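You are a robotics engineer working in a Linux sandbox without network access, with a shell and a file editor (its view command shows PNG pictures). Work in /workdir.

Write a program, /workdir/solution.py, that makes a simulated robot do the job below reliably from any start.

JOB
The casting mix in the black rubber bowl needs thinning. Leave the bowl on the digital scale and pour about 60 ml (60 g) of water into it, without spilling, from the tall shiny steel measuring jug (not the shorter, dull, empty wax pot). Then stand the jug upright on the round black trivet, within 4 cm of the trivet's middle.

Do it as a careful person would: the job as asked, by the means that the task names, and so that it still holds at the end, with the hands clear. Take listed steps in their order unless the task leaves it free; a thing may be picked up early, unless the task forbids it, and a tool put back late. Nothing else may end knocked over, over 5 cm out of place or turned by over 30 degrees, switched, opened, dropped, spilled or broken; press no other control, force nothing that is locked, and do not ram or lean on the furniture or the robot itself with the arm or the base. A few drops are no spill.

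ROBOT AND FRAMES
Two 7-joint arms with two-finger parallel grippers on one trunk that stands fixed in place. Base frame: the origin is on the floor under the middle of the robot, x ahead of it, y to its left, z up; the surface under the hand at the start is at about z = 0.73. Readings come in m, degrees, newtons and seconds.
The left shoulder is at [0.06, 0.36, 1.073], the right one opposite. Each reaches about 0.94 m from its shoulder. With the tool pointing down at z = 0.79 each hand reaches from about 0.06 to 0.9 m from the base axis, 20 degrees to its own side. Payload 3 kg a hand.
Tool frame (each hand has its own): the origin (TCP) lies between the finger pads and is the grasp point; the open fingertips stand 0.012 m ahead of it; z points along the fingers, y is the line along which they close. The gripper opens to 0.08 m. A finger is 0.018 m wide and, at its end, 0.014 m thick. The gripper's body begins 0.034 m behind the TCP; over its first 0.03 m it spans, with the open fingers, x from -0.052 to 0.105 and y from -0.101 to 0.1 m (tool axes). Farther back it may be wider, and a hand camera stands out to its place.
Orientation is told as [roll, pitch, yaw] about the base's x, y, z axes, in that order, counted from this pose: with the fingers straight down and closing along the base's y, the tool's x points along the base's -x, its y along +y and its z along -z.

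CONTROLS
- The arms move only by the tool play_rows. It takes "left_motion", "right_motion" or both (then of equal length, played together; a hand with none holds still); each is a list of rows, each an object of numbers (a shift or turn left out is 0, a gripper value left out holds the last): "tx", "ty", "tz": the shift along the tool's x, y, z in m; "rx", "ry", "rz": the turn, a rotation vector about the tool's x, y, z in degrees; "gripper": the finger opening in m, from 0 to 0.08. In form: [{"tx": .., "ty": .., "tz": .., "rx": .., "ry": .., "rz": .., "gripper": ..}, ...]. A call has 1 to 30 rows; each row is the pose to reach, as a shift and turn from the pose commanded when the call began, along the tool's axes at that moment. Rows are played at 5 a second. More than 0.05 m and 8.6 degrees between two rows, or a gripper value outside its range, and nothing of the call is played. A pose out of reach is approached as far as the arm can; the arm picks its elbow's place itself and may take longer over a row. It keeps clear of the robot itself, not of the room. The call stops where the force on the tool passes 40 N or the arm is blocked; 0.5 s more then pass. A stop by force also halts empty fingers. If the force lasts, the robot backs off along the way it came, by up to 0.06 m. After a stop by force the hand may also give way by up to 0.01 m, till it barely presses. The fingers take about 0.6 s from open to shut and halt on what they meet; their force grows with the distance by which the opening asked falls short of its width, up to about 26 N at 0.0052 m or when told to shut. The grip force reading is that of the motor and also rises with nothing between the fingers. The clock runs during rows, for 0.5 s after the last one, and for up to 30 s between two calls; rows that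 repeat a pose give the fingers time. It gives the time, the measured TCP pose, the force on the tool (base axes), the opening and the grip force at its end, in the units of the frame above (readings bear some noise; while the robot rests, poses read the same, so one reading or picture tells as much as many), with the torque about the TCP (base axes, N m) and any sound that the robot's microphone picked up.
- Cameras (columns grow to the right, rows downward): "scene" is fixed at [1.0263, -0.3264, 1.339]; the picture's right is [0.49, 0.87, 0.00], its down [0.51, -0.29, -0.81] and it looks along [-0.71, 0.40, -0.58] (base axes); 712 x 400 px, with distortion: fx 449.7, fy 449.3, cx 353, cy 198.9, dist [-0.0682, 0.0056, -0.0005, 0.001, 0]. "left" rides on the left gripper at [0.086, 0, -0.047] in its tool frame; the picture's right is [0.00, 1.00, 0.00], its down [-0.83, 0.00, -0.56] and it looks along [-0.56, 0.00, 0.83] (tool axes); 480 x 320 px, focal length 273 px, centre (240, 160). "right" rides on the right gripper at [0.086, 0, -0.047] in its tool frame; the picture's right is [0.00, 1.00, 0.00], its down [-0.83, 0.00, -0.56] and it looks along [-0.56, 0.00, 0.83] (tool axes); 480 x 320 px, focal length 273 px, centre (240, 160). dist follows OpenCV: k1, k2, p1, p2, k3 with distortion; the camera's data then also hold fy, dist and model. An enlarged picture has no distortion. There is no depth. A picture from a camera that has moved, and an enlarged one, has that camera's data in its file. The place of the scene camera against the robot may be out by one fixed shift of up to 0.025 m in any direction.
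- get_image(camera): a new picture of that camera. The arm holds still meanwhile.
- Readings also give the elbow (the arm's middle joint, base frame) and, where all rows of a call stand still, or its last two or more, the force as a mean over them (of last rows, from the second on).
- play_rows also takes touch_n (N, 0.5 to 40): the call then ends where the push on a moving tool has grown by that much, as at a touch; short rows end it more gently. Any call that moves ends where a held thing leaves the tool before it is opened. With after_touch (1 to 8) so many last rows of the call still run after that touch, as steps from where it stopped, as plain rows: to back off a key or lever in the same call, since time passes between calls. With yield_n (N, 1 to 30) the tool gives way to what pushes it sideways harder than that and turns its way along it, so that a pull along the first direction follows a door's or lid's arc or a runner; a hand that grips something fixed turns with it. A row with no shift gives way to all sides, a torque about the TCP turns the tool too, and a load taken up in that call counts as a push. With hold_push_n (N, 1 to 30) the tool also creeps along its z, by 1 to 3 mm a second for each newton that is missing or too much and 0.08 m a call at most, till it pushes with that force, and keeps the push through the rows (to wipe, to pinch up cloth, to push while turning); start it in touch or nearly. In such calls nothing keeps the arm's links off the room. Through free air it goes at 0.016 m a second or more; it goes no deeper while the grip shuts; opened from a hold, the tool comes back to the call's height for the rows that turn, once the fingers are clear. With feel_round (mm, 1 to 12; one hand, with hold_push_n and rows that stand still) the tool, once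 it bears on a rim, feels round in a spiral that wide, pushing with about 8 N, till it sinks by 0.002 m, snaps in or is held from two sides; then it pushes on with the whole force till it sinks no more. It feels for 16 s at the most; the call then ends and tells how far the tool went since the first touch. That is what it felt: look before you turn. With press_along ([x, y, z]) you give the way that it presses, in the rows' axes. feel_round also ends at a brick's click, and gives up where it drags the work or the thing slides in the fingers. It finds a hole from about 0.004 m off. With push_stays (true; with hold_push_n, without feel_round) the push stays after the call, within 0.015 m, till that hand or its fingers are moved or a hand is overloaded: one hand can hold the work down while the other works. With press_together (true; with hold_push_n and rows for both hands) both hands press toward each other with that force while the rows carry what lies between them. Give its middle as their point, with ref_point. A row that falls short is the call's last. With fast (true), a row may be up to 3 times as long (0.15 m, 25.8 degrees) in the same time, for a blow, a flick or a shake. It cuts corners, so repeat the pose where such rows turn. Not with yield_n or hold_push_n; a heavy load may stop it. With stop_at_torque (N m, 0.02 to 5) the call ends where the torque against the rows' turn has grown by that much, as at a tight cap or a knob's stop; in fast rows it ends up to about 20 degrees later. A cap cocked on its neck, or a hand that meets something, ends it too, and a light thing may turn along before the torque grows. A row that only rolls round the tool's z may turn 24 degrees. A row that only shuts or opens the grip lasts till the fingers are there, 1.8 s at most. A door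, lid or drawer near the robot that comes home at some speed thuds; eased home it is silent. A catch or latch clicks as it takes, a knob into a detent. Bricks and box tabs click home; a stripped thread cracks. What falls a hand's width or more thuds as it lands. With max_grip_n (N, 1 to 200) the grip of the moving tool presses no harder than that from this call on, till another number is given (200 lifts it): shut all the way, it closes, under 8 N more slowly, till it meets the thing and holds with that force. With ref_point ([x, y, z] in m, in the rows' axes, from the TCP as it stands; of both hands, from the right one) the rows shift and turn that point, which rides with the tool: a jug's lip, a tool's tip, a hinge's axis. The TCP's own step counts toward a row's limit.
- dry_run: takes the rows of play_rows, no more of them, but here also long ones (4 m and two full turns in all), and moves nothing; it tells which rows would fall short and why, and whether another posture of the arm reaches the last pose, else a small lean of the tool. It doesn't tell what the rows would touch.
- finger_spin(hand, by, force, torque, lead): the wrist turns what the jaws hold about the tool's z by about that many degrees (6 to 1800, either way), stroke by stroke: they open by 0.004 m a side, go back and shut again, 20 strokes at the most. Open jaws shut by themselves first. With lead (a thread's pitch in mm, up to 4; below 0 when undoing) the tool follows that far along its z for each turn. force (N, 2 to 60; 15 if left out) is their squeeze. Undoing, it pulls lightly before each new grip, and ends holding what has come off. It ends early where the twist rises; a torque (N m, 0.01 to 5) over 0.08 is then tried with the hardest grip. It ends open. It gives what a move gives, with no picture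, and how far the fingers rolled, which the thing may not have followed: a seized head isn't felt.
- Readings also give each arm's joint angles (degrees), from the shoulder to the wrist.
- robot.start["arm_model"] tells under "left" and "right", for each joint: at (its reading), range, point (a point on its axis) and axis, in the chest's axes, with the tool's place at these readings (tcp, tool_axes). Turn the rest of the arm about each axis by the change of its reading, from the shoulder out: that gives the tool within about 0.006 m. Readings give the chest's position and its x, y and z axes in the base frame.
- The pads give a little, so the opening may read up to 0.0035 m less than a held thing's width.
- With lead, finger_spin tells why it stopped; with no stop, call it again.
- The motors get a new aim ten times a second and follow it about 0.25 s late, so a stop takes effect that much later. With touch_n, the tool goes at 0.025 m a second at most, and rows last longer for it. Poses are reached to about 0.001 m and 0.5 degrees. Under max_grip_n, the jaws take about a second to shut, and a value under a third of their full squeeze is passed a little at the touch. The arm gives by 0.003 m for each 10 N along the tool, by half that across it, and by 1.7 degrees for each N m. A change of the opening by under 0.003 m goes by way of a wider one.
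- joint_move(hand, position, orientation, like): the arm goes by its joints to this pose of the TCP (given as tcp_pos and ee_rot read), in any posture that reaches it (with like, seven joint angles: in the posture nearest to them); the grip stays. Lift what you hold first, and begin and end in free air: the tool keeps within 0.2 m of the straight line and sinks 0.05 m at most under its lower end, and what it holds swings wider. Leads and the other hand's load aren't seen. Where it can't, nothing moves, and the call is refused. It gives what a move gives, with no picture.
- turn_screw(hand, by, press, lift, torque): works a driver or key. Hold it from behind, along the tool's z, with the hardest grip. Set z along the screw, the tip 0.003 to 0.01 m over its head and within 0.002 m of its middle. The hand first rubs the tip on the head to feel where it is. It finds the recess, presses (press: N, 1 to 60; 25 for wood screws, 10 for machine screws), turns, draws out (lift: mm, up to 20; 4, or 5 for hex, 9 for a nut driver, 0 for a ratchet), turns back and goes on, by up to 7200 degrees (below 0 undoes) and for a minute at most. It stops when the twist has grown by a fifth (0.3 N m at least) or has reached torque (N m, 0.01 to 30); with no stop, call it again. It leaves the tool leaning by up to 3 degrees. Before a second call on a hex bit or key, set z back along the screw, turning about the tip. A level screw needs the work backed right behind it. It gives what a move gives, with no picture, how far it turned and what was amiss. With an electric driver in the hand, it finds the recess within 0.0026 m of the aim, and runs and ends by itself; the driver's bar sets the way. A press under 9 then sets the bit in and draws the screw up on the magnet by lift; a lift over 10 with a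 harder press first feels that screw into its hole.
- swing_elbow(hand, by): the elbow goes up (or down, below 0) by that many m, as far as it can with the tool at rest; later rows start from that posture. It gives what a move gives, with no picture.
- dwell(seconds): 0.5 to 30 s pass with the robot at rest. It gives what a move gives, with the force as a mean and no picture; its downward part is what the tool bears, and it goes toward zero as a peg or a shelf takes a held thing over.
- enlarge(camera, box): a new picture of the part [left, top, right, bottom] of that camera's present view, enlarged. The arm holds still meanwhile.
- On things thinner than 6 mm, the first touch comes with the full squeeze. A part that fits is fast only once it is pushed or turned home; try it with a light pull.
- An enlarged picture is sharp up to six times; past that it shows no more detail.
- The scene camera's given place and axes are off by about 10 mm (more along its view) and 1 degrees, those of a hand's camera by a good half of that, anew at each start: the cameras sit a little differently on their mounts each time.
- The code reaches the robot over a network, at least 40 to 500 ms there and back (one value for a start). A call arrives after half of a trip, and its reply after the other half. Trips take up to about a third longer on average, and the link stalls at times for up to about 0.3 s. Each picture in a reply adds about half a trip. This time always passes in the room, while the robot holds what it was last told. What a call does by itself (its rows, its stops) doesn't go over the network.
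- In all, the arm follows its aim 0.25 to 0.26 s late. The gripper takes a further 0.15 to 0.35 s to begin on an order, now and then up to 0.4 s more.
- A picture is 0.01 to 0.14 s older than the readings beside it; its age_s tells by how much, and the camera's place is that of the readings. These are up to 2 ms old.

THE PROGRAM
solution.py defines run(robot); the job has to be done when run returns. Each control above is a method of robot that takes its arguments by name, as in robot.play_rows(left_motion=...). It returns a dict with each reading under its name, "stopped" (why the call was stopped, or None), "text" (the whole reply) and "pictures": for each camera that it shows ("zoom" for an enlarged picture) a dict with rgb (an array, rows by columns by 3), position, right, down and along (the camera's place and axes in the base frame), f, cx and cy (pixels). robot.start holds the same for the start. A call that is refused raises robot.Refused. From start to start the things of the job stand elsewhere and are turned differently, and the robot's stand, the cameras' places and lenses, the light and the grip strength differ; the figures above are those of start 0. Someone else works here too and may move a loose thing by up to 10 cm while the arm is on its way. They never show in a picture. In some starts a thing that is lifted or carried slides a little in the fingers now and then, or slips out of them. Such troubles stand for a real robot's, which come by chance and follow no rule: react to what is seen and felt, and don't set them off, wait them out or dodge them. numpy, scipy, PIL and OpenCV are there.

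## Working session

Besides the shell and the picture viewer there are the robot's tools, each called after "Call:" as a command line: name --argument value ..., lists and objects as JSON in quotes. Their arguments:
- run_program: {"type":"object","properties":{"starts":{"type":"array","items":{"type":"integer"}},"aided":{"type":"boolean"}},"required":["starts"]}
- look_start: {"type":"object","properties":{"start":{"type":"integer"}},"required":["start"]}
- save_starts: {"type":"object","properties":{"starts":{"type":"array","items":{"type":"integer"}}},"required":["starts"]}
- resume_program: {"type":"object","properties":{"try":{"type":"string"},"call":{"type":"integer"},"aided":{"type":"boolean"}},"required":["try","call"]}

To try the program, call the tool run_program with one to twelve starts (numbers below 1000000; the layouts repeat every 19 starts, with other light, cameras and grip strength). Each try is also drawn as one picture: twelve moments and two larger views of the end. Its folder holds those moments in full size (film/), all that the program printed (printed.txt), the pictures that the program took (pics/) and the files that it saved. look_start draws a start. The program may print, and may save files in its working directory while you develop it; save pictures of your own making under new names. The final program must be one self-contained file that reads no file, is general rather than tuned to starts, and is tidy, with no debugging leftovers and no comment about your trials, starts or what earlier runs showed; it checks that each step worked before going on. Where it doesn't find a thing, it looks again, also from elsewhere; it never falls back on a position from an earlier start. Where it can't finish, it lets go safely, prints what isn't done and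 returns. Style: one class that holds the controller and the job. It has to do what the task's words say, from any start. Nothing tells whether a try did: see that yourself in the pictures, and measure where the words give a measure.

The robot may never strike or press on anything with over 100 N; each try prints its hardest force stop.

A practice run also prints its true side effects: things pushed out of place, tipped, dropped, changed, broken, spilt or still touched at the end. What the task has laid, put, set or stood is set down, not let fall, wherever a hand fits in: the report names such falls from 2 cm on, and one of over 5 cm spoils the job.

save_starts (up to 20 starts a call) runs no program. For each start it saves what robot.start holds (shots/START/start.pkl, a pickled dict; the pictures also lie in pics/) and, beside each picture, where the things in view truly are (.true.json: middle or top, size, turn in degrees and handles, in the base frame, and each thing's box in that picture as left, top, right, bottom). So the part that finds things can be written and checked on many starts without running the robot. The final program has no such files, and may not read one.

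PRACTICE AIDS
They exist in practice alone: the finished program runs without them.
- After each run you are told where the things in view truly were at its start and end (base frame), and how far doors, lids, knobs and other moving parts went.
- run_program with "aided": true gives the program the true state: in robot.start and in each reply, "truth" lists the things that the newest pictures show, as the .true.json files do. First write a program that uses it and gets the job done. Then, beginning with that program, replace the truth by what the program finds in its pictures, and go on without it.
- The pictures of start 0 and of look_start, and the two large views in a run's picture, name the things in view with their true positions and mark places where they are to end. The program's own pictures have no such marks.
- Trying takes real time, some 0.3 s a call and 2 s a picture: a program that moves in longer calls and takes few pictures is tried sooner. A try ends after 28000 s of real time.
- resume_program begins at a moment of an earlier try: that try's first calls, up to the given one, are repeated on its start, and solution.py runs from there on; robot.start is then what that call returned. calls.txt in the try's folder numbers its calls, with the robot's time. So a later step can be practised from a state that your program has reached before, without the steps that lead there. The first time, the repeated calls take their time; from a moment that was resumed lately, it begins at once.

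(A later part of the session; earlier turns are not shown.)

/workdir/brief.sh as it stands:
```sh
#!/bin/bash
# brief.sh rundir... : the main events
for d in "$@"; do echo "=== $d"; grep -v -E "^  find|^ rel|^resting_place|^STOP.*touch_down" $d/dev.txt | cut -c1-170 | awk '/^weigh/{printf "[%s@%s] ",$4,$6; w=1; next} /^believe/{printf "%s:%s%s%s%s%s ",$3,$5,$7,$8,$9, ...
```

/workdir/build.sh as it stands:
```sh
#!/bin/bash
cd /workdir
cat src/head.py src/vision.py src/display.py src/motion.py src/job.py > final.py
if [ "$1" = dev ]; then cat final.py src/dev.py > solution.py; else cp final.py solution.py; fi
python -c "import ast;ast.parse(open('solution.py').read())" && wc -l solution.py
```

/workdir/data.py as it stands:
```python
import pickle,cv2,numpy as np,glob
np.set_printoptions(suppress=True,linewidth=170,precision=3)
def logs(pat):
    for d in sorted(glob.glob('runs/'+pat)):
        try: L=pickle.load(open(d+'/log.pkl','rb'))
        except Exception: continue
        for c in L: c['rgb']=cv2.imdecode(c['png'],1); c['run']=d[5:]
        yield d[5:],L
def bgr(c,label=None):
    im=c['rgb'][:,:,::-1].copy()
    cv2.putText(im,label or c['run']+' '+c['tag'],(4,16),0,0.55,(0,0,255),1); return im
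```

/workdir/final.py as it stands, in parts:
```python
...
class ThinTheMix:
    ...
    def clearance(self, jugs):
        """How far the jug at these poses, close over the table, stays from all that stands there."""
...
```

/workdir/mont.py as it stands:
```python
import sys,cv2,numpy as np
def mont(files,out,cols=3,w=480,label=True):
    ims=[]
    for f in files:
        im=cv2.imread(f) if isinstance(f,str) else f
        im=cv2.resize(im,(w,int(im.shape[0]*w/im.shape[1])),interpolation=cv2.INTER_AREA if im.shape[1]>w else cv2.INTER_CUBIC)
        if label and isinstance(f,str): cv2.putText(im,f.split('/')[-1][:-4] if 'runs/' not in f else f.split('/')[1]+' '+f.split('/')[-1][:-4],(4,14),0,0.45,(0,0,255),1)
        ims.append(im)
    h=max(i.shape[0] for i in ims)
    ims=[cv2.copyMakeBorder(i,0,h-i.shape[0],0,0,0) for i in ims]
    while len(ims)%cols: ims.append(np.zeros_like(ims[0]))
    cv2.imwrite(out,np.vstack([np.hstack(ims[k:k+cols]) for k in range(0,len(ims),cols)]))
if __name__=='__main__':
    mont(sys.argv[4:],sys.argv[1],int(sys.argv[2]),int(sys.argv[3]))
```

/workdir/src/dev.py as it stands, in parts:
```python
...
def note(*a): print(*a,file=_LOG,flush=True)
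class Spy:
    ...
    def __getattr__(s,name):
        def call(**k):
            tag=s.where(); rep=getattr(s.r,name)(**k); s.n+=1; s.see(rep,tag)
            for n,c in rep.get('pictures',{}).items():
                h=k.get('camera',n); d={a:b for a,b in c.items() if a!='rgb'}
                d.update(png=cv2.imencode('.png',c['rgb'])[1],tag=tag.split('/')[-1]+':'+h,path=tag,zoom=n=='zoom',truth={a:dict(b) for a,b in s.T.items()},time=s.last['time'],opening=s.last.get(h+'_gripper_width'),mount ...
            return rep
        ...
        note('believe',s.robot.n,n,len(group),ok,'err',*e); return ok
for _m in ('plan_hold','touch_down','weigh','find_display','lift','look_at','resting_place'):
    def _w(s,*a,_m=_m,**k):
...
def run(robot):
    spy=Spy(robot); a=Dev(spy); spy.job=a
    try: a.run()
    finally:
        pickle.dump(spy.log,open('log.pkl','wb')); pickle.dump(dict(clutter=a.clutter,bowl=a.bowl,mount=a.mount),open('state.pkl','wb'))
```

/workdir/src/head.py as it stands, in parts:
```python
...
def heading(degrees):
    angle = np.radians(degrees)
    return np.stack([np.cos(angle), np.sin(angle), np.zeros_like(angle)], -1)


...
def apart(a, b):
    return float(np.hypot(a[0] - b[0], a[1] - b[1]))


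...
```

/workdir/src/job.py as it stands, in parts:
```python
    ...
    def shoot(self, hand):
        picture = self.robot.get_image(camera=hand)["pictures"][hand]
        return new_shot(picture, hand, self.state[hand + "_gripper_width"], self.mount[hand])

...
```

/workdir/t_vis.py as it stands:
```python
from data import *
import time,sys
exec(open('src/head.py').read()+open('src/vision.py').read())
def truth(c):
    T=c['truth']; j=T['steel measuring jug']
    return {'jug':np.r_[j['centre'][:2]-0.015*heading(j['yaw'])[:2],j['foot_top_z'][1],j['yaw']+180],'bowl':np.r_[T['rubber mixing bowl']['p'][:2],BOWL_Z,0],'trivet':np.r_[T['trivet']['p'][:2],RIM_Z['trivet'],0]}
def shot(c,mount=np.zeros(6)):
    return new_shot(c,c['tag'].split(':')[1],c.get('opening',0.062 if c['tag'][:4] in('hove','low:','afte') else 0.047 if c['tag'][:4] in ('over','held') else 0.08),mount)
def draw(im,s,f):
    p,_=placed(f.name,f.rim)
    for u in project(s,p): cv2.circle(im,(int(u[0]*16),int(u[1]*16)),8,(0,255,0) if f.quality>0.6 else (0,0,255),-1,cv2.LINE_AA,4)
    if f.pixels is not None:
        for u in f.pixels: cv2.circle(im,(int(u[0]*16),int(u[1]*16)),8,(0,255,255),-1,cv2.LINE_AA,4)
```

```bash
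cd /workdir; ./brief.sh runs/010_start* | grep -v -E "^find_display|^The scale|^bowl:True" | sed -e 's/Hold(bearing=/H(/; s/radius=.*side=/ /; s/opening=.*width=[0-9.]*//' | cut -c1-330
```

```text
=== runs/010_start19
plan_hold 22 34.7 ('right', H(0.0,  1, ), None)
jug:True[-0.-0.]-1 lift(8.43 [1.-3.]) td(0.0008) [247.6@5.0] lift(8.55 [-4.-2.]) [252.0@50.73] [273.8@52.73] [295.2@53.84] [301.3@53.73] [306.9@53.84] td(0.001) lift(8.06 [-1.-2.]) td(0.0013) 
=== runs/010_start20
plan_hold 26 37.4 ('right', H(0.0,  1, ), None)
jug:True[1.0.]0 lift(8.38 [1.4.]) td(0.002) [247.6@5.0] lift(8.52 [-1.-0.]) [251.1@50.89] [268.3@52.89] [289.9@54.18] [303.3@54.44] [306.5@53.81] td(0.0065) lift(7.83 [0.3.]) td(0.0066) 
=== runs/010_start21
plan_hold 22 35.2 ('right', H(0.0,  1, ), None)
jug:True[0.-0.]0 lift(8.38 [0.1.]) td(-0.0007) [247.6@5.0] lift(8.51 [3.4.]) [261.9@50.95] [279.8@52.34] [297.2@53.26] [302.5@53.1] [306.4@53.15] td(-0.0009) lift(7.58 [3.-2.]) td(-0.0004) 
=== runs/010_start22
plan_hold 24 31.8 ('left', H(0.0,  1, ), array([  0.55409469,   0.18253757,   0.73      , -37.1240652
jug:True[-0.-0.]0 jug:True[0.-0.]-1 lift(8.57 [6.-1.]) td(0.0062) jug:True[0.-2.]-1 
plan_hold 52 88.9 ('right', H(0.0,  1, ), None)
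jug:True[0.-1.]-1 lift(8.62 [1.-0.]) td(0.0005) [247.6@5.0] lift(8.52 [1.1.]) [251.6@50.89] [270.9@52.89] [294.4@54.11] [300.9@54.03] [306.0@54.13] [309.4@53.71] td(0.003) lift(8.01 [-2.-2.]) td(0.0037) 
=== runs/010_start23
plan_hold 24 39.6 ('left', H(0.0,  1, ), array([ 6.60570437e-01,  1.32954448e-01,  7.30000000e-01, -3
jug:True[0.1.]0 jug:True[0.0.]0 lift(8.34 [-1.-1.]) td(0.0021) jug:True[1.-0.]-1 
plan_hold 55 112.9 ('right', H(0.0,  1, ), None)
jug:True[1.-1.]-1 lift(8.52 [0.-2.]) td(-0.0013) [247.6@5.0] lift(8.52 [1.-2.]) [253.5@50.89] [275.3@52.84] [296.5@53.88] [301.7@53.68] [308.1@53.83] td(-0.001) lift(7.96 [3.-3.]) td(-0.0008) 
=== runs/010_start24
plan_hold 25 38.4 ('right', H(0.0,  -1, ), array([ 0.48812445, -0.13343872,  0.73      , 92.8789883 ]
jug:True[-0.1.]0 lift(8.53 [0.2.]) td(-0.0004) jug:True[1.0.]0 
plan_hold 44 76.0 ('right', H(0.0,  1, ), None)
jug:True[1.0.]-1 lift(8.61 [-1.-3.]) td(0.0) [247.6@5.0] lift(8.76 [2.-1.]) [250.4@49.61] [263.0@51.61] [284.4@53.07] [302.8@53.66] [306.1@52.92] td(-0.0001) lift(8.06 [3.-1.]) td(0.0003) 
=== runs/010_start25
plan_hold 22 33.0 ('right', H(0.0,  1, ), None)
jug:True[0.-1.]0 lift(8.64 [4.4.]) td(0.0) [247.6@5.0] lift(8.68 [-3.2.]) [251.4@50.03] [270.1@52.03] [290.5@53.27] [299.1@53.52] [303.8@53.63] [308.8@53.59] td(0.0002) lift(7.84 [0.-3.]) td(0.0005) 
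=== runs/010_start26
plan_hold 23 34.5 ('right', H(0.0,  1, ), None)
jug:True[-0.1.]0 lift(8.53 [3.-6.]) td(0.0001) [247.6@5.0] lift(8.64 [-3.-1.]) [249.3@50.25] [263.8@52.25] [289.0@53.63] [295.6@53.88] [303.8@54.45] [305.9@54.07] [307.8@54.16] td(0.0137) lift(7.98 [5.-2.]) td(0.0134) lift(8.00 [-1.0.]) td(0.0134) lift(7.98 [4.1.]) td(-0.0001) 
=== runs/010_start27
plan_hold 22 35.4 ('right', H(0.0,  1, ), None)
jug:True[1.0.]0 lift(8.46 [3.1.]) td(0.0017) [247.6@5.0] lift(8.68 [4.3.]) [248.2@50.03] [257.7@52.03] [280.8@53.68] [301.1@54.43] [304.7@53.82] [307.8@53.81] td(0.0021) lift(7.92 [4.-4.]) td(0.0023) 
=== runs/010_start28
plan_hold 22 33.9 ('right', H(0.0,  1, ), None)
jug:True[1.-0.]0 lift(8.44 [0.1.]) td(0.0004) [247.6@5.0] lift(8.49 [-0.-1.]) [253.3@51.05] [273.0@53.02] [294.3@54.22] [305.3@54.18] [306.2@53.39] td(0.0008) lift(7.82 [-1.-4.]) td(0.0017) 
```

```bash
cd /workdir; grep -l MOVED runs/*/dev.txt; for d in runs/010_start26 runs/010_start20 runs/009_start14 runs/009_start18; do echo $d; grep -E "^ rel|^touch_down|^lift" $d/dev.txt | awk '/^ rel/{s=$0; sub(/.*\[/,"",s); match($0,/\[[^]]*\]/); r=substr($0,RSTART,RLENGTH); gsub(/[][]/," ",r); split(r,a," "); if(!(p) || (a[3]-pz)^2>4){print}; p=1; pz=a[3]; next} {print}' | cut -c1-170; done
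```

```text
runs/010_start26
 rel 28 pick_up/take_hold/set_grip 46.5 [  0. -52.  38.  -0.] w 0.0477 31.9 F 0.4 T [0.314 0.005 0.02 ] roll 0.4 z 0.8372
lift 30 51.0 8.53 lever miss [ 3. -6.]
touch_down 34 59.0 0.0001
lift 42 69.9 8.64 lever miss [-3. -1.]
 rel 67 pour/tip 116.0 [ -1. -53.  42.  -4.] w 0.047 29.2 F -8.0 T [-0.042 -0.002  0.03 ] roll 54.6 z 0.9808
 rel 68 pour/tip 119.2 [  0. -53.  49.  -4.] w 0.0469 29.1 F -8.5 T [-0.035 -0.008  0.03 ] roll 49.6 z 0.9753
touch_down 88 148.9 0.0137
lift 90 153.1 7.98 lever miss [ 5. -2.]
touch_down 94 159.3 0.0134
lift 96 163.6 8.0 lever miss [-1.  0.]
touch_down 100 170.5 0.0134
 rel 103 pour/rest_and_mend_hold/take_hold/set_grip 176.5 [  0. -52.  36.   1.] w 0.0474 31.9 F 0.4 T [ 0.15  -0.028 -0.02 ] roll 0.4 z 0.8366
lift 106 185.3 7.98 lever miss [4. 1.]
touch_down 111 193.0 -0.0001
runs/010_start20
 rel 31 pick_up/take_hold/set_grip 51.0 [ -1. -52.  37.  -1.] w 0.0476 34.7 F 0.6 T [ 0.229 -0.028  0.02 ] roll 0.6 z 0.8369
lift 33 55.9 8.38 lever miss [1. 4.]
touch_down 42 75.5 0.002
lift 50 86.2 8.52 lever miss [-1. -0.]
 rel 81 pour/tip 147.6 [  0. -52.  43.   2.] w 0.0469 32.5 F -8.4 T [ 0.523 -0.008  0.   ] roll 0.2 z 0.8652
touch_down 86 154.5 0.0065
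 rel 89 pour/rest_and_mend_hold/take_hold/set_grip 160.3 [  0. -52.  37.   0.] w 0.0473 34.3 F 1.1 T [ 0.099 -0.013  0.01 ] roll 0.7 z 0.8363
lift 92 169.3 7.83 lever miss [0. 3.]
 rel 93 stand_on_trivet/carry_to/carry 174.5 [  0. -52.  43.   2.] w 0.0469 33.1 F -8.1 T [0.53 0.   0.  ] roll -0.1 z 0.8671
touch_down 97 178.8 0.0066
runs/009_start14
 rel 27 pick_up/take_hold/set_grip 47.3 [  1. -52.  37.  -0.] w 0.0477 36.5 F -0.2 T [ 0.134  0.022 -0.09 ] roll 0.3 z 0.8365
lift 29 51.7 8.52 lever miss [ 1. -2.]
 rel 30 pour/rest_and_mend_hold/rest/carry_to/carry 55.0 [ -0. -53.  45.   3.] w 0.0469 33.3 F -8.1 T [ 0.525  0.022 -0.02 ] roll 0.0 z 0.8667
touch_down 33 59.3 0.0085
 rel 36 pour/rest_and_mend_hold/take_hold/set_grip 64.1 [ -0. -52.  36.   1.] w 0.0476 35.6 F 0.5 T [ 0.128  0.001 -0.01 ] roll 0.1 z 0.8365
lift 44 74.2 8.41 lever miss [0. 2.]
 rel 46 pour/carry 76.0 [  0. -53.  41.   3.] w 0.0469 33.4 F -9.0 T [0.59  0.003 0.   ] roll 0.0 z 0.8643
 rel 54 pour/tip 96.2 [ -0. -54.  46.  -4.] w 0.0466 33.0 F -8.3 T [-0.063  0.05  -0.02 ] roll 52.8 z 0.9782
touch_down 85 144.4 0.0107
 rel 88 pour/rest_and_mend_hold/take_hold/set_grip 150.1 [  1. -53.  36.   1.] w 0.0475 35.3 F 0.4 T [ 0.139  0.03  -0.04 ] roll 0.3 z 0.8362
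lift 91 158.3 8.06 lever miss [ 1. -3.]
touch_down 97 169.5 -0.0007
runs/009_start18
 rel 27 pick_up/take_hold/set_grip 40.8 [ -1. -51.  39.  -0.] w 0.0475 28.2 F 0.3 T [ 0.14  -0.018  0.   ] roll 0.1 z 0.8377
lift 29 45.2 8.58 lever miss [-2.  1.]
 rel 31 pour/rest_and_mend_hold/rest/carry_to/carry 53.0 [ -1. -52.  46.   2.] w 0.0469 26.8 F -8.7 T [ 0.595  0.011 -0.02 ] roll 0.0 z 0.8666
touch_down 36 59.0 0.0086
 rel 39 pour/rest_and_mend_hold/take_hold/set_grip 64.1 [  1. -52.  36.  -0.] w 0.048 28.4 F 0.5 T [ 0.335  0.059 -0.03 ] roll 0.5 z 0.8352
lift 47 74.3 8.6 lever miss [ 4. -4.]
touch_down 88 143.4 -0.0016
lift 91 152.2 7.96 lever miss [ 0. -1.]
touch_down 96 161.2 -0.0012
```

```bash
cd /workdir; cat > t1.py <<'EOF'
from t_vis import *
from mont import mont
ims=[]
for pat in ('010_start19','010_start20','009_start17','010_start22','010_start25','010_start28'):
  for run,L in logs(pat):
    for c in L:
        if c['path']=='stand_on_trivet':
            ims.append(bgr(c))
mont(ims,'v/a.png',3,480)
EOF
python t1.py; grep -E "STOP.*left the tool" runs/*/dev.txt runs/*/printed.txt | cut -c1-200; grep -l "left the tool" runs/*/*.txt
```

```text
runs/009_start13/dev.txt:STOP 84 stand_on_trivet/carry_to/carry stopped in row 10 (right hand): the held thing left the tool; the commanded pose is now the measured one
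runs/005_start4/printed.txt:STOP turn stopped in row 24 (left hand): the held thing left the tool; the commanded pose is now the measured one
runs/005_start4/printed.txt:STOP lift stopped in row 3 (right hand): the held thing left the tool; the commanded pose is now the measured one
runs/005_start4/printed.txt:STOP tilt stopped in row 8 (right hand): the held thing left the tool; the commanded pose is now the measured one
runs/006_start2/printed.txt:STOP totrivet/play_rows stopped in row 4 (right hand): the held thing left the tool; the commanded pose is now the measured one
runs/005_start4/printed.txt
runs/006_start2/printed.txt
runs/009_start13/dev.txt
```

View /workdir/v/a.png

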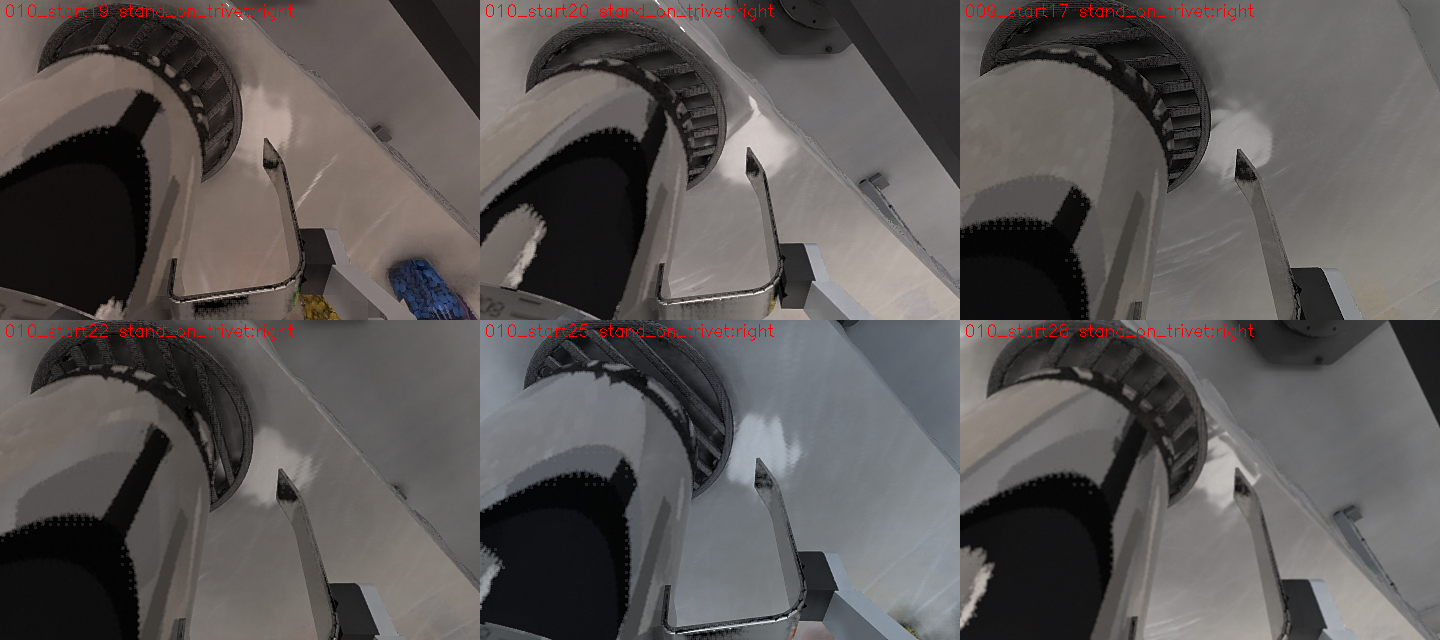

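```bash
cd /workdir; python - <<'EOF'
p='src/dev.py'; s=open(p).read()
s=s.replace('''for _m in ('plan_hold',''','''    def fake(s,k):
        if k in s.todo: s.todo.remove(k); return True
    def shifted(s,pose,lo,hi,jug=True):
        for _ in range(300):
            d=np.zeros(len(pose)); d[:2]=heading(s.rng.uniform(0,360))[:2]*s.rng.uniform(lo,hi)
            if jug: d[3]=s.rng.uniform(-20,20)
            q=pose+d
            if s.clearance(np.r_[q[:3],q[3] if jug else 0])[0]>0.03 and 0.3<q[0]<0.68 and (jug or apart(q,s.jug)>0.13): note('FAKE',d.round(3)); return q
        return pose
    def pick_up(s,hand,hold):
        if s.fake('C'): s.trivet=s.shifted(s.trivet,0.05,0.1,False)
        if s.fake('A'): s.jug=s.shifted(s.jug,0.05,0.1)
        return super().pick_up(hand,hold)
    def wound(s,hand,jug,hold):
        if sys._getframe(1).f_code.co_name=='pick_up' and 'seen' in sys._getframe(1).f_locals and s.fake('B'): jug=s.shifted(jug,0.01,0.07)
        return super().wound(hand,jug,hold)
    def tip(s,tilts,pace):
        if s.tilt==0 and any(tilts): s.shoot(s.holder)
        super().tip(tilts,pace)
        if s.tilt>20: s.shoot(s.holder)
FAKES='ABC'
for _m in ('plan_hold',''')
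s=s.replace("spy.job=a\n","spy.job=a; a.todo=list(FAKES); a.rng=np.random.default_rng(int(1e4*abs(sum(robot.start['left_tcp_pos'])+robot.start['pictures']['left']['f'])))\n")
s=s.replace("jug=None if s.job.jug is None","rel=s.rel,jug=None if s.job.jug is None")
open(p,'w').write(s)
EOF
./build.sh dev
```

```text
1155 solution.py
```

Call:
run_program --starts '[29,30,31,32,33,34]' --aided true

```text
start 29: the program ran to its end; ended at 282 s after 162 calls; force stops 0; side effects: none; picture: runs/011_start29/film.png
truly, at the start (base frame, m): steel measuring jug middle [0.681, 0.095, 0.799], turned 170.0 degrees; rubber mixing bowl middle [0.728, -0.054, 0.803], turned 92.0 degrees; trivet top [0.473, 0.158, 0.744], turned 93.0 degrees; red jar lid middle [0.615, 0.38, 0.812], turned 70.0 degrees; yellow jar lid middle [0.52, 0.415, 0.812], turned 65.0 degrees; orange jar lid middle [0.625, 0.47, 0.812], turned 82.0 degrees; green jar lid middle [0.53, 0.505, 0.812], turned 90.0 degrees; blue jar lid middle [0.42, 0.46, 0.812], turned 75.0 degrees; wax pellet jar middle [0.615, 0.38, 0.773], turned 70.0 degrees; wax pellet jar middle [0.52, 0.415, 0.773], turned 65.0 degrees; purple jar lid middle [0.43, 0.55, 0.812], turned 80.0 degrees; wax pellet jar middle [0.625, 0.47, 0.773], turned 82.0 degrees; red pigment cap middle [0.745, -0.415, 0.825], turned 125.0 degrees; yellow pigment cap middle [0.83, -0.365, 0.825], turned 100.0 degrees; wax pellet jar middle [0.53, 0.505, 0.773], turned 90.0 degrees; ribbed scale mat middle [0.726, -0.054, 0.758], turned 92.0 degrees
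truly, at the end (base frame, m): steel measuring jug middle [0.463, 0.169, 0.813], turned 136.0 degrees; rubber mixing bowl middle [0.728, -0.054, 0.803], turned 92.0 degrees; pail handle middle [0.436, -0.633, 0.849], turned to 122.0 degrees (shut 122.0, open 0.0); purple jar lid middle [0.43, 0.55, 0.812], turned 80.0 degrees; blue jar lid middle [0.42, 0.46, 0.812], turned 75.0 degrees; green jar lid middle [0.53, 0.505, 0.812], turned 90.0 degrees; powder pail middle [0.5, -0.61, 0.825], turned 110.0 degrees; yellow jar lid middle [0.52, 0.415, 0.812], turned 65.0 degrees; wax pellet jar middle [0.43, 0.55, 0.773], turned 80.0 degrees; wax pellet jar middle [0.42, 0.46, 0.773], turned 75.0 degrees; orange jar lid middle [0.625, 0.47, 0.812], turned 82.0 degrees; wax pellet jar middle [0.53, 0.505, 0.773], turned 90.0 degrees; red jar lid middle [0.615, 0.38, 0.812], turned 70.0 degrees; wax pellet jar middle [0.52, 0.415, 0.773], turned 65.0 degrees
truly, parts that move: unit button slides from 0 (shut) to 1 (open) mm: -0 at the start, -0 to -0 on the way, -0 at the end; timer button slides from 0 (shut) to 1 (open) mm: -0 at the start, -0 to -0 on the way, -0 at the end; power button slides from 0 (shut) to 1 (open) mm: -0 at the start, -0 to -0 on the way, -0 at the end; tare button slides from 0 (shut) to 1 (open) mm: -0 at the start, -0 to -0 on the way, -0 at the end; pail handle turns from 122 (shut) to 0 (open) degrees: 122 at the start, 122 to 122 on the way, 122 at the end
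Starting afresh: the jug isn't where it was.
Starting afresh: the fingers didn't shut on the jug.
Starting afresh: the trivet isn't where it was.
Starting afresh: the jug isn't where it was.
The scale shows 61.3 g of water added.

start 30: the program ran to its end; ended at 556 s after 291 calls; force stops 0; side effects: none; picture: runs/011_start30/film.png
truly, at the start (base frame, m): steel measuring jug middle [0.663, 0.095, 0.799], turned 96.0 degrees; rubber mixing bowl middle [0.728, -0.154, 0.803], turned 92.0 degrees; trivet top [0.401, -0.036, 0.744], turned -5.0 degrees; red jar lid middle [0.615, 0.28, 0.812], turned 70.0 degrees; yellow jar lid middle [0.52, 0.315, 0.812], turned 65.0 degrees; ribbed scale mat middle [0.726, -0.155, 0.758], turned 92.0 degrees; red pigment cap middle [0.745, -0.515, 0.825], turned 125.0 degrees; digital scale middle [0.755, -0.153, 0.743], turned 92.0 degrees; yellow pigment cap middle [0.83, -0.465, 0.825], turned 100.0 degrees; blue jar lid middle [0.42, 0.36, 0.812], turned 75.0 degrees; orange jar lid middle [0.625, 0.37, 0.812], turned 82.0 degrees; wax pellet jar middle [0.615, 0.28, 0.773], turned 70.0 degrees; wax pellet jar middle [0.52, 0.315, 0.773], turned 65.0 degrees; green jar lid middle [0.53, 0.405, 0.812], turned 90.0 degrees; stirring stick middle [0.778, 0.181, 0.804], turned -81.0 degrees; stirring stick middle [0.779, 0.194, 0.804], turned -110.0 degrees
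truly, at the end (base frame, m): steel measuring jug middle [0.383, 0.078, 0.805], turned 132.0 degrees; rubber mixing bowl middle [0.728, -0.154, 0.803], turned 92.0 degrees; trivet top [0.401, -0.036, 0.744], turned -5.0 degrees; pail handle middle [0.436, -0.733, 0.849], turned to 122.0 degrees (shut 122.0, open 0.0); powder pail middle [0.5, -0.71, 0.825], turned 110.0 degrees; red jar lid middle [0.615, 0.28, 0.812], turned 70.0 degrees
truly, parts that move: power button slides from 0 (shut) to 1 (open) mm: -0 at the start, -0 to -0 on the way, -0 at the end; unit button slides from 0 (shut) to 1 (open) mm: -0 at the start, -0 to -0 on the way, -0 at the end; timer button slides from 0 (shut) to 1 (open) mm: -0 at the start, -0 to -0 on the way, -0 at the end; pail handle turns from 122 (shut) to 0 (open) degrees: 122 at the start, 122 to 122 on the way, 122 at the end; tare button slides from 0 (shut) to 1 (open) mm: -0 at the start, -0 to -0 on the way, -0 at the end
Starting afresh: the jug isn't where it was.
Starting afresh: the fingers didn't shut on the jug.
MOVED steel measuring jug [0.386 0.064 0.813] [0.387 0.072 0.809] stand_on_trivet/release/set_grip
MOVED steel measuring jug [0.387 0.072 0.809] [0.383 0.078 0.805] stand_on_trivet/release
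Stopping: the jug can't be found.
The scale shows 66.2 g of water added.
Not done: pouring about 60 g into the bowl.
Not done: standing the jug on the trivet.

start 31: the program ran to its end; ended at 251 s after 157 calls; force stops 0; side effects: none; picture: runs/011_start31/film.png
truly, at the start (base frame, m): steel measuring jug middle [0.618, 0.065, 0.799], turned 93.0 degrees; rubber mixing bowl middle [0.728, -0.154, 0.803], turned 92.0 degrees; trivet top [0.415, 0.022, 0.744], turned 17.0 degrees; red jar lid middle [0.615, 0.28, 0.812], turned 70.0 degrees; yellow jar lid middle [0.52, 0.315, 0.812], turned 65.0 degrees; orange jar lid middle [0.625, 0.37, 0.812], turned 82.0 degrees; wax pellet jar middle [0.615, 0.28, 0.773], turned 70.0 degrees; stirring stick middle [0.779, 0.194, 0.804], turned -110.0 degrees; stirring stick middle [0.778, 0.181, 0.804], turned -81.0 degrees; stirring stick middle [0.783, 0.168, 0.804], turned -52.0 degrees; stirring stick middle [0.788, 0.207, 0.804], turned -142.0 degrees; green jar lid middle [0.53, 0.405, 0.812], turned 90.0 degrees; stirring stick middle [0.795, 0.159, 0.804], turned -22.0 degrees; stirring stick middle [0.801, 0.212, 0.804], turned -172.0 degrees; wax pellet jar middle [0.52, 0.315, 0.773], turned 65.0 degrees; red pigment cap middle [0.745, -0.515, 0.825], turned 125.0 degrees
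truly, at the end (base frame, m): steel measuring jug middle [0.405, 0.035, 0.813], turned 128.0 degrees; rubber mixing bowl middle [0.728, -0.154, 0.803], turned 92.0 degrees; purple jar lid middle [0.43, 0.45, 0.812], turned 80.0 degrees; wax pouring pot middle [0.607, 0.6, 0.848], turned 55.0 degrees; pail handle middle [0.436, -0.733, 0.849], turned to 122.0 degrees (shut 122.0, open 0.0); green jar lid middle [0.53, 0.405, 0.812], turned 90.0 degrees; blue jar lid middle [0.42, 0.36, 0.812], turned 75.0 degrees; wax melter plug middle [0.409, 0.725, 0.822], turned 90.0 degrees; wax pellet jar middle [0.43, 0.45, 0.773], turned 80.0 degrees; powder pail middle [0.5, -0.71, 0.825], turned 110.0 degrees; yellow jar lid middle [0.52, 0.315, 0.812], turned 65.0 degrees; wax pellet jar middle [0.53, 0.405, 0.773], turned 90.0 degrees; orange jar lid middle [0.625, 0.37, 0.812], turned 82.0 degrees; wax pellet jar middle [0.42, 0.36, 0.773], turned 75.0 degrees
truly, parts that move: tare button slides from 0 (shut) to 1 (open) mm: -0 at the start, -0 to -0 on the way, -0 at the end; unit button slides from 0 (shut) to 1 (open) mm: -0 at the start, -0 to -0 on the way, -0 at the end; power button slides from 0 (shut) to 1 (open) mm: -0 at the start, -0 to -0 on the way, -0 at the end; timer button slides from 0 (shut) to 1 (open) mm: -0 at the start, -0 to -0 on the way, -0 at the end; pail handle turns from 122 (shut) to 0 (open) degrees: 122 at the start, 122 to 122 on the way, 122 at the end
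Starting afresh: the jug isn't where it was.
Starting afresh: the fingers met something on their way down.
Starting afresh: the trivet isn't where it was.
Starting afresh: the jug isn't where it was.
The scale shows 58.5 g of water added.

start 32: the program ran to its end; ended at 344 s after 189 calls; force stops 0; side effects: none; picture: runs/011_start32/film.png
truly, at the start (base frame, m): steel measuring jug middle [0.65, 0.026, 0.799], turned 166.0 degrees; rubber mixing bowl middle [0.678, -0.154, 0.803], turned 92.0 degrees; trivet top [0.386, 0.153, 0.744], turned 129.0 degrees; red jar lid middle [0.565, 0.28, 0.812], turned 70.0 degrees; stirring stick middle [0.729, 0.195, 0.804], turned -110.0 degrees; stirring stick middle [0.728, 0.181, 0.804], turned -81.0 degrees; stirring stick middle [0.738, 0.207, 0.804], turned -142.0 degrees; stirring stick middle [0.733, 0.168, 0.804], turned -52.0 degrees; stirring stick middle [0.751, 0.213, 0.804], turned -172.0 degrees; stirring stick middle [0.745, 0.16, 0.804], turned -22.0 degrees; stirring stick middle [0.765, 0.211, 0.804], turned 159.0 degrees; orange jar lid middle [0.575, 0.37, 0.812], turned 82.0 degrees; stirring stick middle [0.758, 0.157, 0.804], turned 7.0 degrees; stirring stick middle [0.776, 0.203, 0.804], turned 130.0 degrees; stirring stick middle [0.772, 0.162, 0.804], turned 37.0 degrees; stirring stick middle [0.782, 0.19, 0.804], turned 99.0 degrees
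truly, at the end (base frame, m): steel measuring jug middle [0.378, 0.165, 0.813], turned 128.0 degrees; rubber mixing bowl middle [0.678, -0.154, 0.803], turned 92.0 degrees; trivet top [0.386, 0.153, 0.744], turned 129.0 degrees; wax pouring pot middle [0.557, 0.6, 0.848], turned 55.0 degrees; purple jar lid middle [0.38, 0.45, 0.812], turned 80.0 degrees; green jar lid middle [0.48, 0.405, 0.812], turned 90.0 degrees; pail handle middle [0.386, -0.733, 0.849], turned to 122.0 degrees (shut 122.0, open 0.0); blue jar lid middle [0.37, 0.36, 0.812], turned 75.0 degrees; wax melter plug middle [0.359, 0.725, 0.822], turned 90.0 degrees; powder pail middle [0.45, -0.71, 0.825], turned 110.0 degrees; yellow jar lid middle [0.47, 0.315, 0.812], turned 65.0 degrees; wax pellet jar middle [0.38, 0.45, 0.773], turned 80.0 degrees; orange jar lid middle [0.575, 0.37, 0.812], turned 82.0 degrees; wax pellet jar middle [0.48, 0.405, 0.773], turned 90.0 degrees; wax melter middle [0.555, 0.585, 0.764], turned 90.0 degrees; red pigment cap middle [0.695, -0.515, 0.825], turned 125.0 degrees
truly, parts that move: tare button slides from 0 (shut) to 1 (open) mm: -0 at the start, -0 to -0 on the way, -0 at the end; unit button slides from 0 (shut) to 1 (open) mm: -0 at the start, -0 to -0 on the way, -0 at the end; power button slides from 0 (shut) to 1 (open) mm: -0 at the start, -0 to -0 on the way, -0 at the end; timer button slides from 0 (shut) to 1 (open) mm: -0 at the start, -0 to -0 on the way, -0 at the end; pail handle turns from 122 (shut) to 0 (open) degrees: 122 at the start, 122 to 122 on the way, 122 at the end
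Starting afresh: the jug isn't where it was.
Starting afresh: the fingers met something on their way down.
Starting afresh: the trivet isn't where it was.
Starting afresh: the jug isn't where it was.
The scale shows 58.8 g of water added.

start 33: the program ran to its end; ended at 201 s after 125 calls; force stops 0; side effects: none; picture: runs/011_start33/film.png
truly, at the start (base frame, m): steel measuring jug middle [0.499, 0.128, 0.799], turned 98.0 degrees; rubber mixing bowl middle [0.678, -0.154, 0.803], turned 92.0 degrees; trivet top [0.358, -0.262, 0.744], turned 99.0 degrees; stirring stick middle [0.733, 0.168, 0.804], turned -52.0 degrees; stirring stick middle [0.728, 0.181, 0.804], turned -81.0 degrees; stirring stick middle [0.745, 0.159, 0.804], turned -22.0 degrees; stirring stick middle [0.729, 0.194, 0.804], turned -110.0 degrees; stirring stick middle [0.759, 0.157, 0.804], turned 7.0 degrees; stirring stick middle [0.738, 0.207, 0.804], turned -142.0 degrees; stirring stick middle [0.772, 0.162, 0.804], turned 37.0 degrees; stirring stick middle [0.751, 0.212, 0.804], turned -172.0 degrees; stirring stick middle [0.781, 0.175, 0.804], turned 69.0 degrees; stirring stick middle [0.765, 0.211, 0.804], turned 159.0 degrees; stirring stick middle [0.782, 0.189, 0.804], turned 99.0 degrees; stirring stick middle [0.776, 0.203, 0.804], turned 130.0 degrees; red jar lid middle [0.565, 0.28, 0.812], turned 70.0 degrees
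truly, at the end (base frame, m): steel measuring jug middle [0.368, -0.254, 0.813], turned 68.0 degrees; rubber mixing bowl middle [0.678, -0.154, 0.803], turned 92.0 degrees; wax pouring pot middle [0.557, 0.6, 0.848], turned 55.0 degrees; purple jar lid middle [0.38, 0.45, 0.812], turned 80.0 degrees; green jar lid middle [0.48, 0.405, 0.812], turned 90.0 degrees; pail handle middle [0.386, -0.733, 0.849], turned to 122.0 degrees (shut 122.0, open 0.0); blue jar lid middle [0.37, 0.36, 0.812], turned 75.0 degrees; powder pail middle [0.45, -0.71, 0.825], turned 110.0 degrees; wax melter plug middle [0.359, 0.725, 0.822], turned 90.0 degrees; yellow jar lid middle [0.47, 0.315, 0.812], turned 65.0 degrees; wax pellet jar middle [0.38, 0.45, 0.773], turned 80.0 degrees; orange jar lid middle [0.575, 0.37, 0.812], turned 82.0 degrees; wax pellet jar middle [0.48, 0.405, 0.773], turned 90.0 degrees; wax melter middle [0.555, 0.585, 0.764], turned 90.0 degrees; wax pellet jar middle [0.37, 0.36, 0.773], turned 75.0 degrees; red pigment cap middle [0.695, -0.515, 0.825], turned 125.0 degrees
truly, parts that move: tare button slides from 0 (shut) to 1 (open) mm: -0 at the start, -0 to -0 on the way, -0 at the end; unit button slides from 0 (shut) to 1 (open) mm: -0 at the start, -0 to -0 on the way, -0 at the end; power button slides from 0 (shut) to 1 (open) mm: -0 at the start, -0 to -0 on the way, -0 at the end; timer button slides from 0 (shut) to 1 (open) mm: -0 at the start, -0 to -0 on the way, -0 at the end; pail handle turns from 122 (shut) to 0 (open) degrees: 122 at the start, 122 to 122 on the way, 122 at the end
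Starting afresh: the jug isn't where it was.
Starting afresh: the fingers met something on their way down.
The scale shows 61.1 g of water added.

start 34: the program ran to its end; ended at 284 s after 165 calls; force stops 0; side effects: none; picture: runs/011_start34/film.png
truly, at the start (base frame, m): steel measuring jug middle [0.557, 0.221, 0.799], turned 173.0 degrees; rubber mixing bowl middle [0.628, -0.054, 0.803], turned 92.0 degrees; trivet top [0.382, 0.102, 0.744], turned -88.0 degrees; ribbed scale mat middle [0.626, -0.054, 0.758], turned 92.0 degrees; digital scale middle [0.655, -0.053, 0.743], turned 92.0 degrees; red jar lid middle [0.515, 0.38, 0.812], turned 70.0 degrees; orange jar lid middle [0.525, 0.47, 0.812], turned 82.0 degrees; yellow jar lid middle [0.42, 0.415, 0.812], turned 65.0 degrees; tare button middle [0.716, -0.003, 0.751], slid to -0.0 (shut 0.0, open 0.001); stirring stick middle [0.679, 0.295, 0.804], turned -110.0 degrees; red pigment cap middle [0.645, -0.415, 0.825], turned 125.0 degrees; yellow pigment cap middle [0.73, -0.365, 0.825], turned 100.0 degrees; stirring stick middle [0.688, 0.307, 0.804], turned -142.0 degrees; stirring stick middle [0.678, 0.281, 0.804], turned -81.0 degrees; power button middle [0.732, -0.006, 0.748], slid to -0.0 (shut 0.0, open 0.001); stirring stick middle [0.701, 0.312, 0.804], turned -172.0 degrees
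truly, at the end (base frame, m): steel measuring jug middle [0.372, 0.113, 0.813], turned 139.0 degrees; rubber mixing bowl middle [0.628, -0.054, 0.803], turned 92.0 degrees; pail handle middle [0.336, -0.633, 0.849], turned to 122.0 degrees (shut 122.0, open 0.0); green jar lid middle [0.43, 0.505, 0.812], turned 90.0 degrees; purple jar lid middle [0.33, 0.55, 0.812], turned 80.0 degrees; powder pail middle [0.4, -0.61, 0.825], turned 110.0 degrees; yellow jar lid middle [0.42, 0.415, 0.812], turned 65.0 degrees; orange jar lid middle [0.525, 0.47, 0.812], turned 82.0 degrees; blue jar lid middle [0.32, 0.46, 0.812], turned 75.0 degrees; wax pouring pot middle [0.507, 0.7, 0.848], turned 55.0 degrees; red jar lid middle [0.515, 0.38, 0.812], turned 70.0 degrees; wax pellet jar middle [0.43, 0.505, 0.773], turned 90.0 degrees; wax pellet jar middle [0.33, 0.55, 0.773], turned 80.0 degrees; wax pellet jar middle [0.42, 0.415, 0.773], turned 65.0 degrees; red pigment cap middle [0.645, -0.415, 0.825], turned 125.0 degrees; wax pellet jar middle [0.525, 0.47, 0.773], turned 82.0 degrees
truly, parts that move: tare button slides from 0 (shut) to 1 (open) mm: -0 at the start, -0 to -0 on the way, -0 at the end; power button slides from 0 (shut) to 1 (open) mm: -0 at the start, -0 to -0 on the way, -0 at the end; unit button slides from 0 (shut) to 1 (open) mm: -0 at the start, -0 to -0 on the way, -0 at the end; timer button slides from 0 (shut) to 1 (open) mm: -0 at the start, -0 to -0 on the way, -0 at the end; pail handle turns from 122 (shut) to 0 (open) degrees: 122 at the start, 122 to 122 on the way, 122 at the end
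Starting afresh: the jug isn't where it was.
Starting afresh: the fingers met something on their way down.
Starting afresh: the hand was held up on its way.
The scale shows 59.0 g of water added.
```

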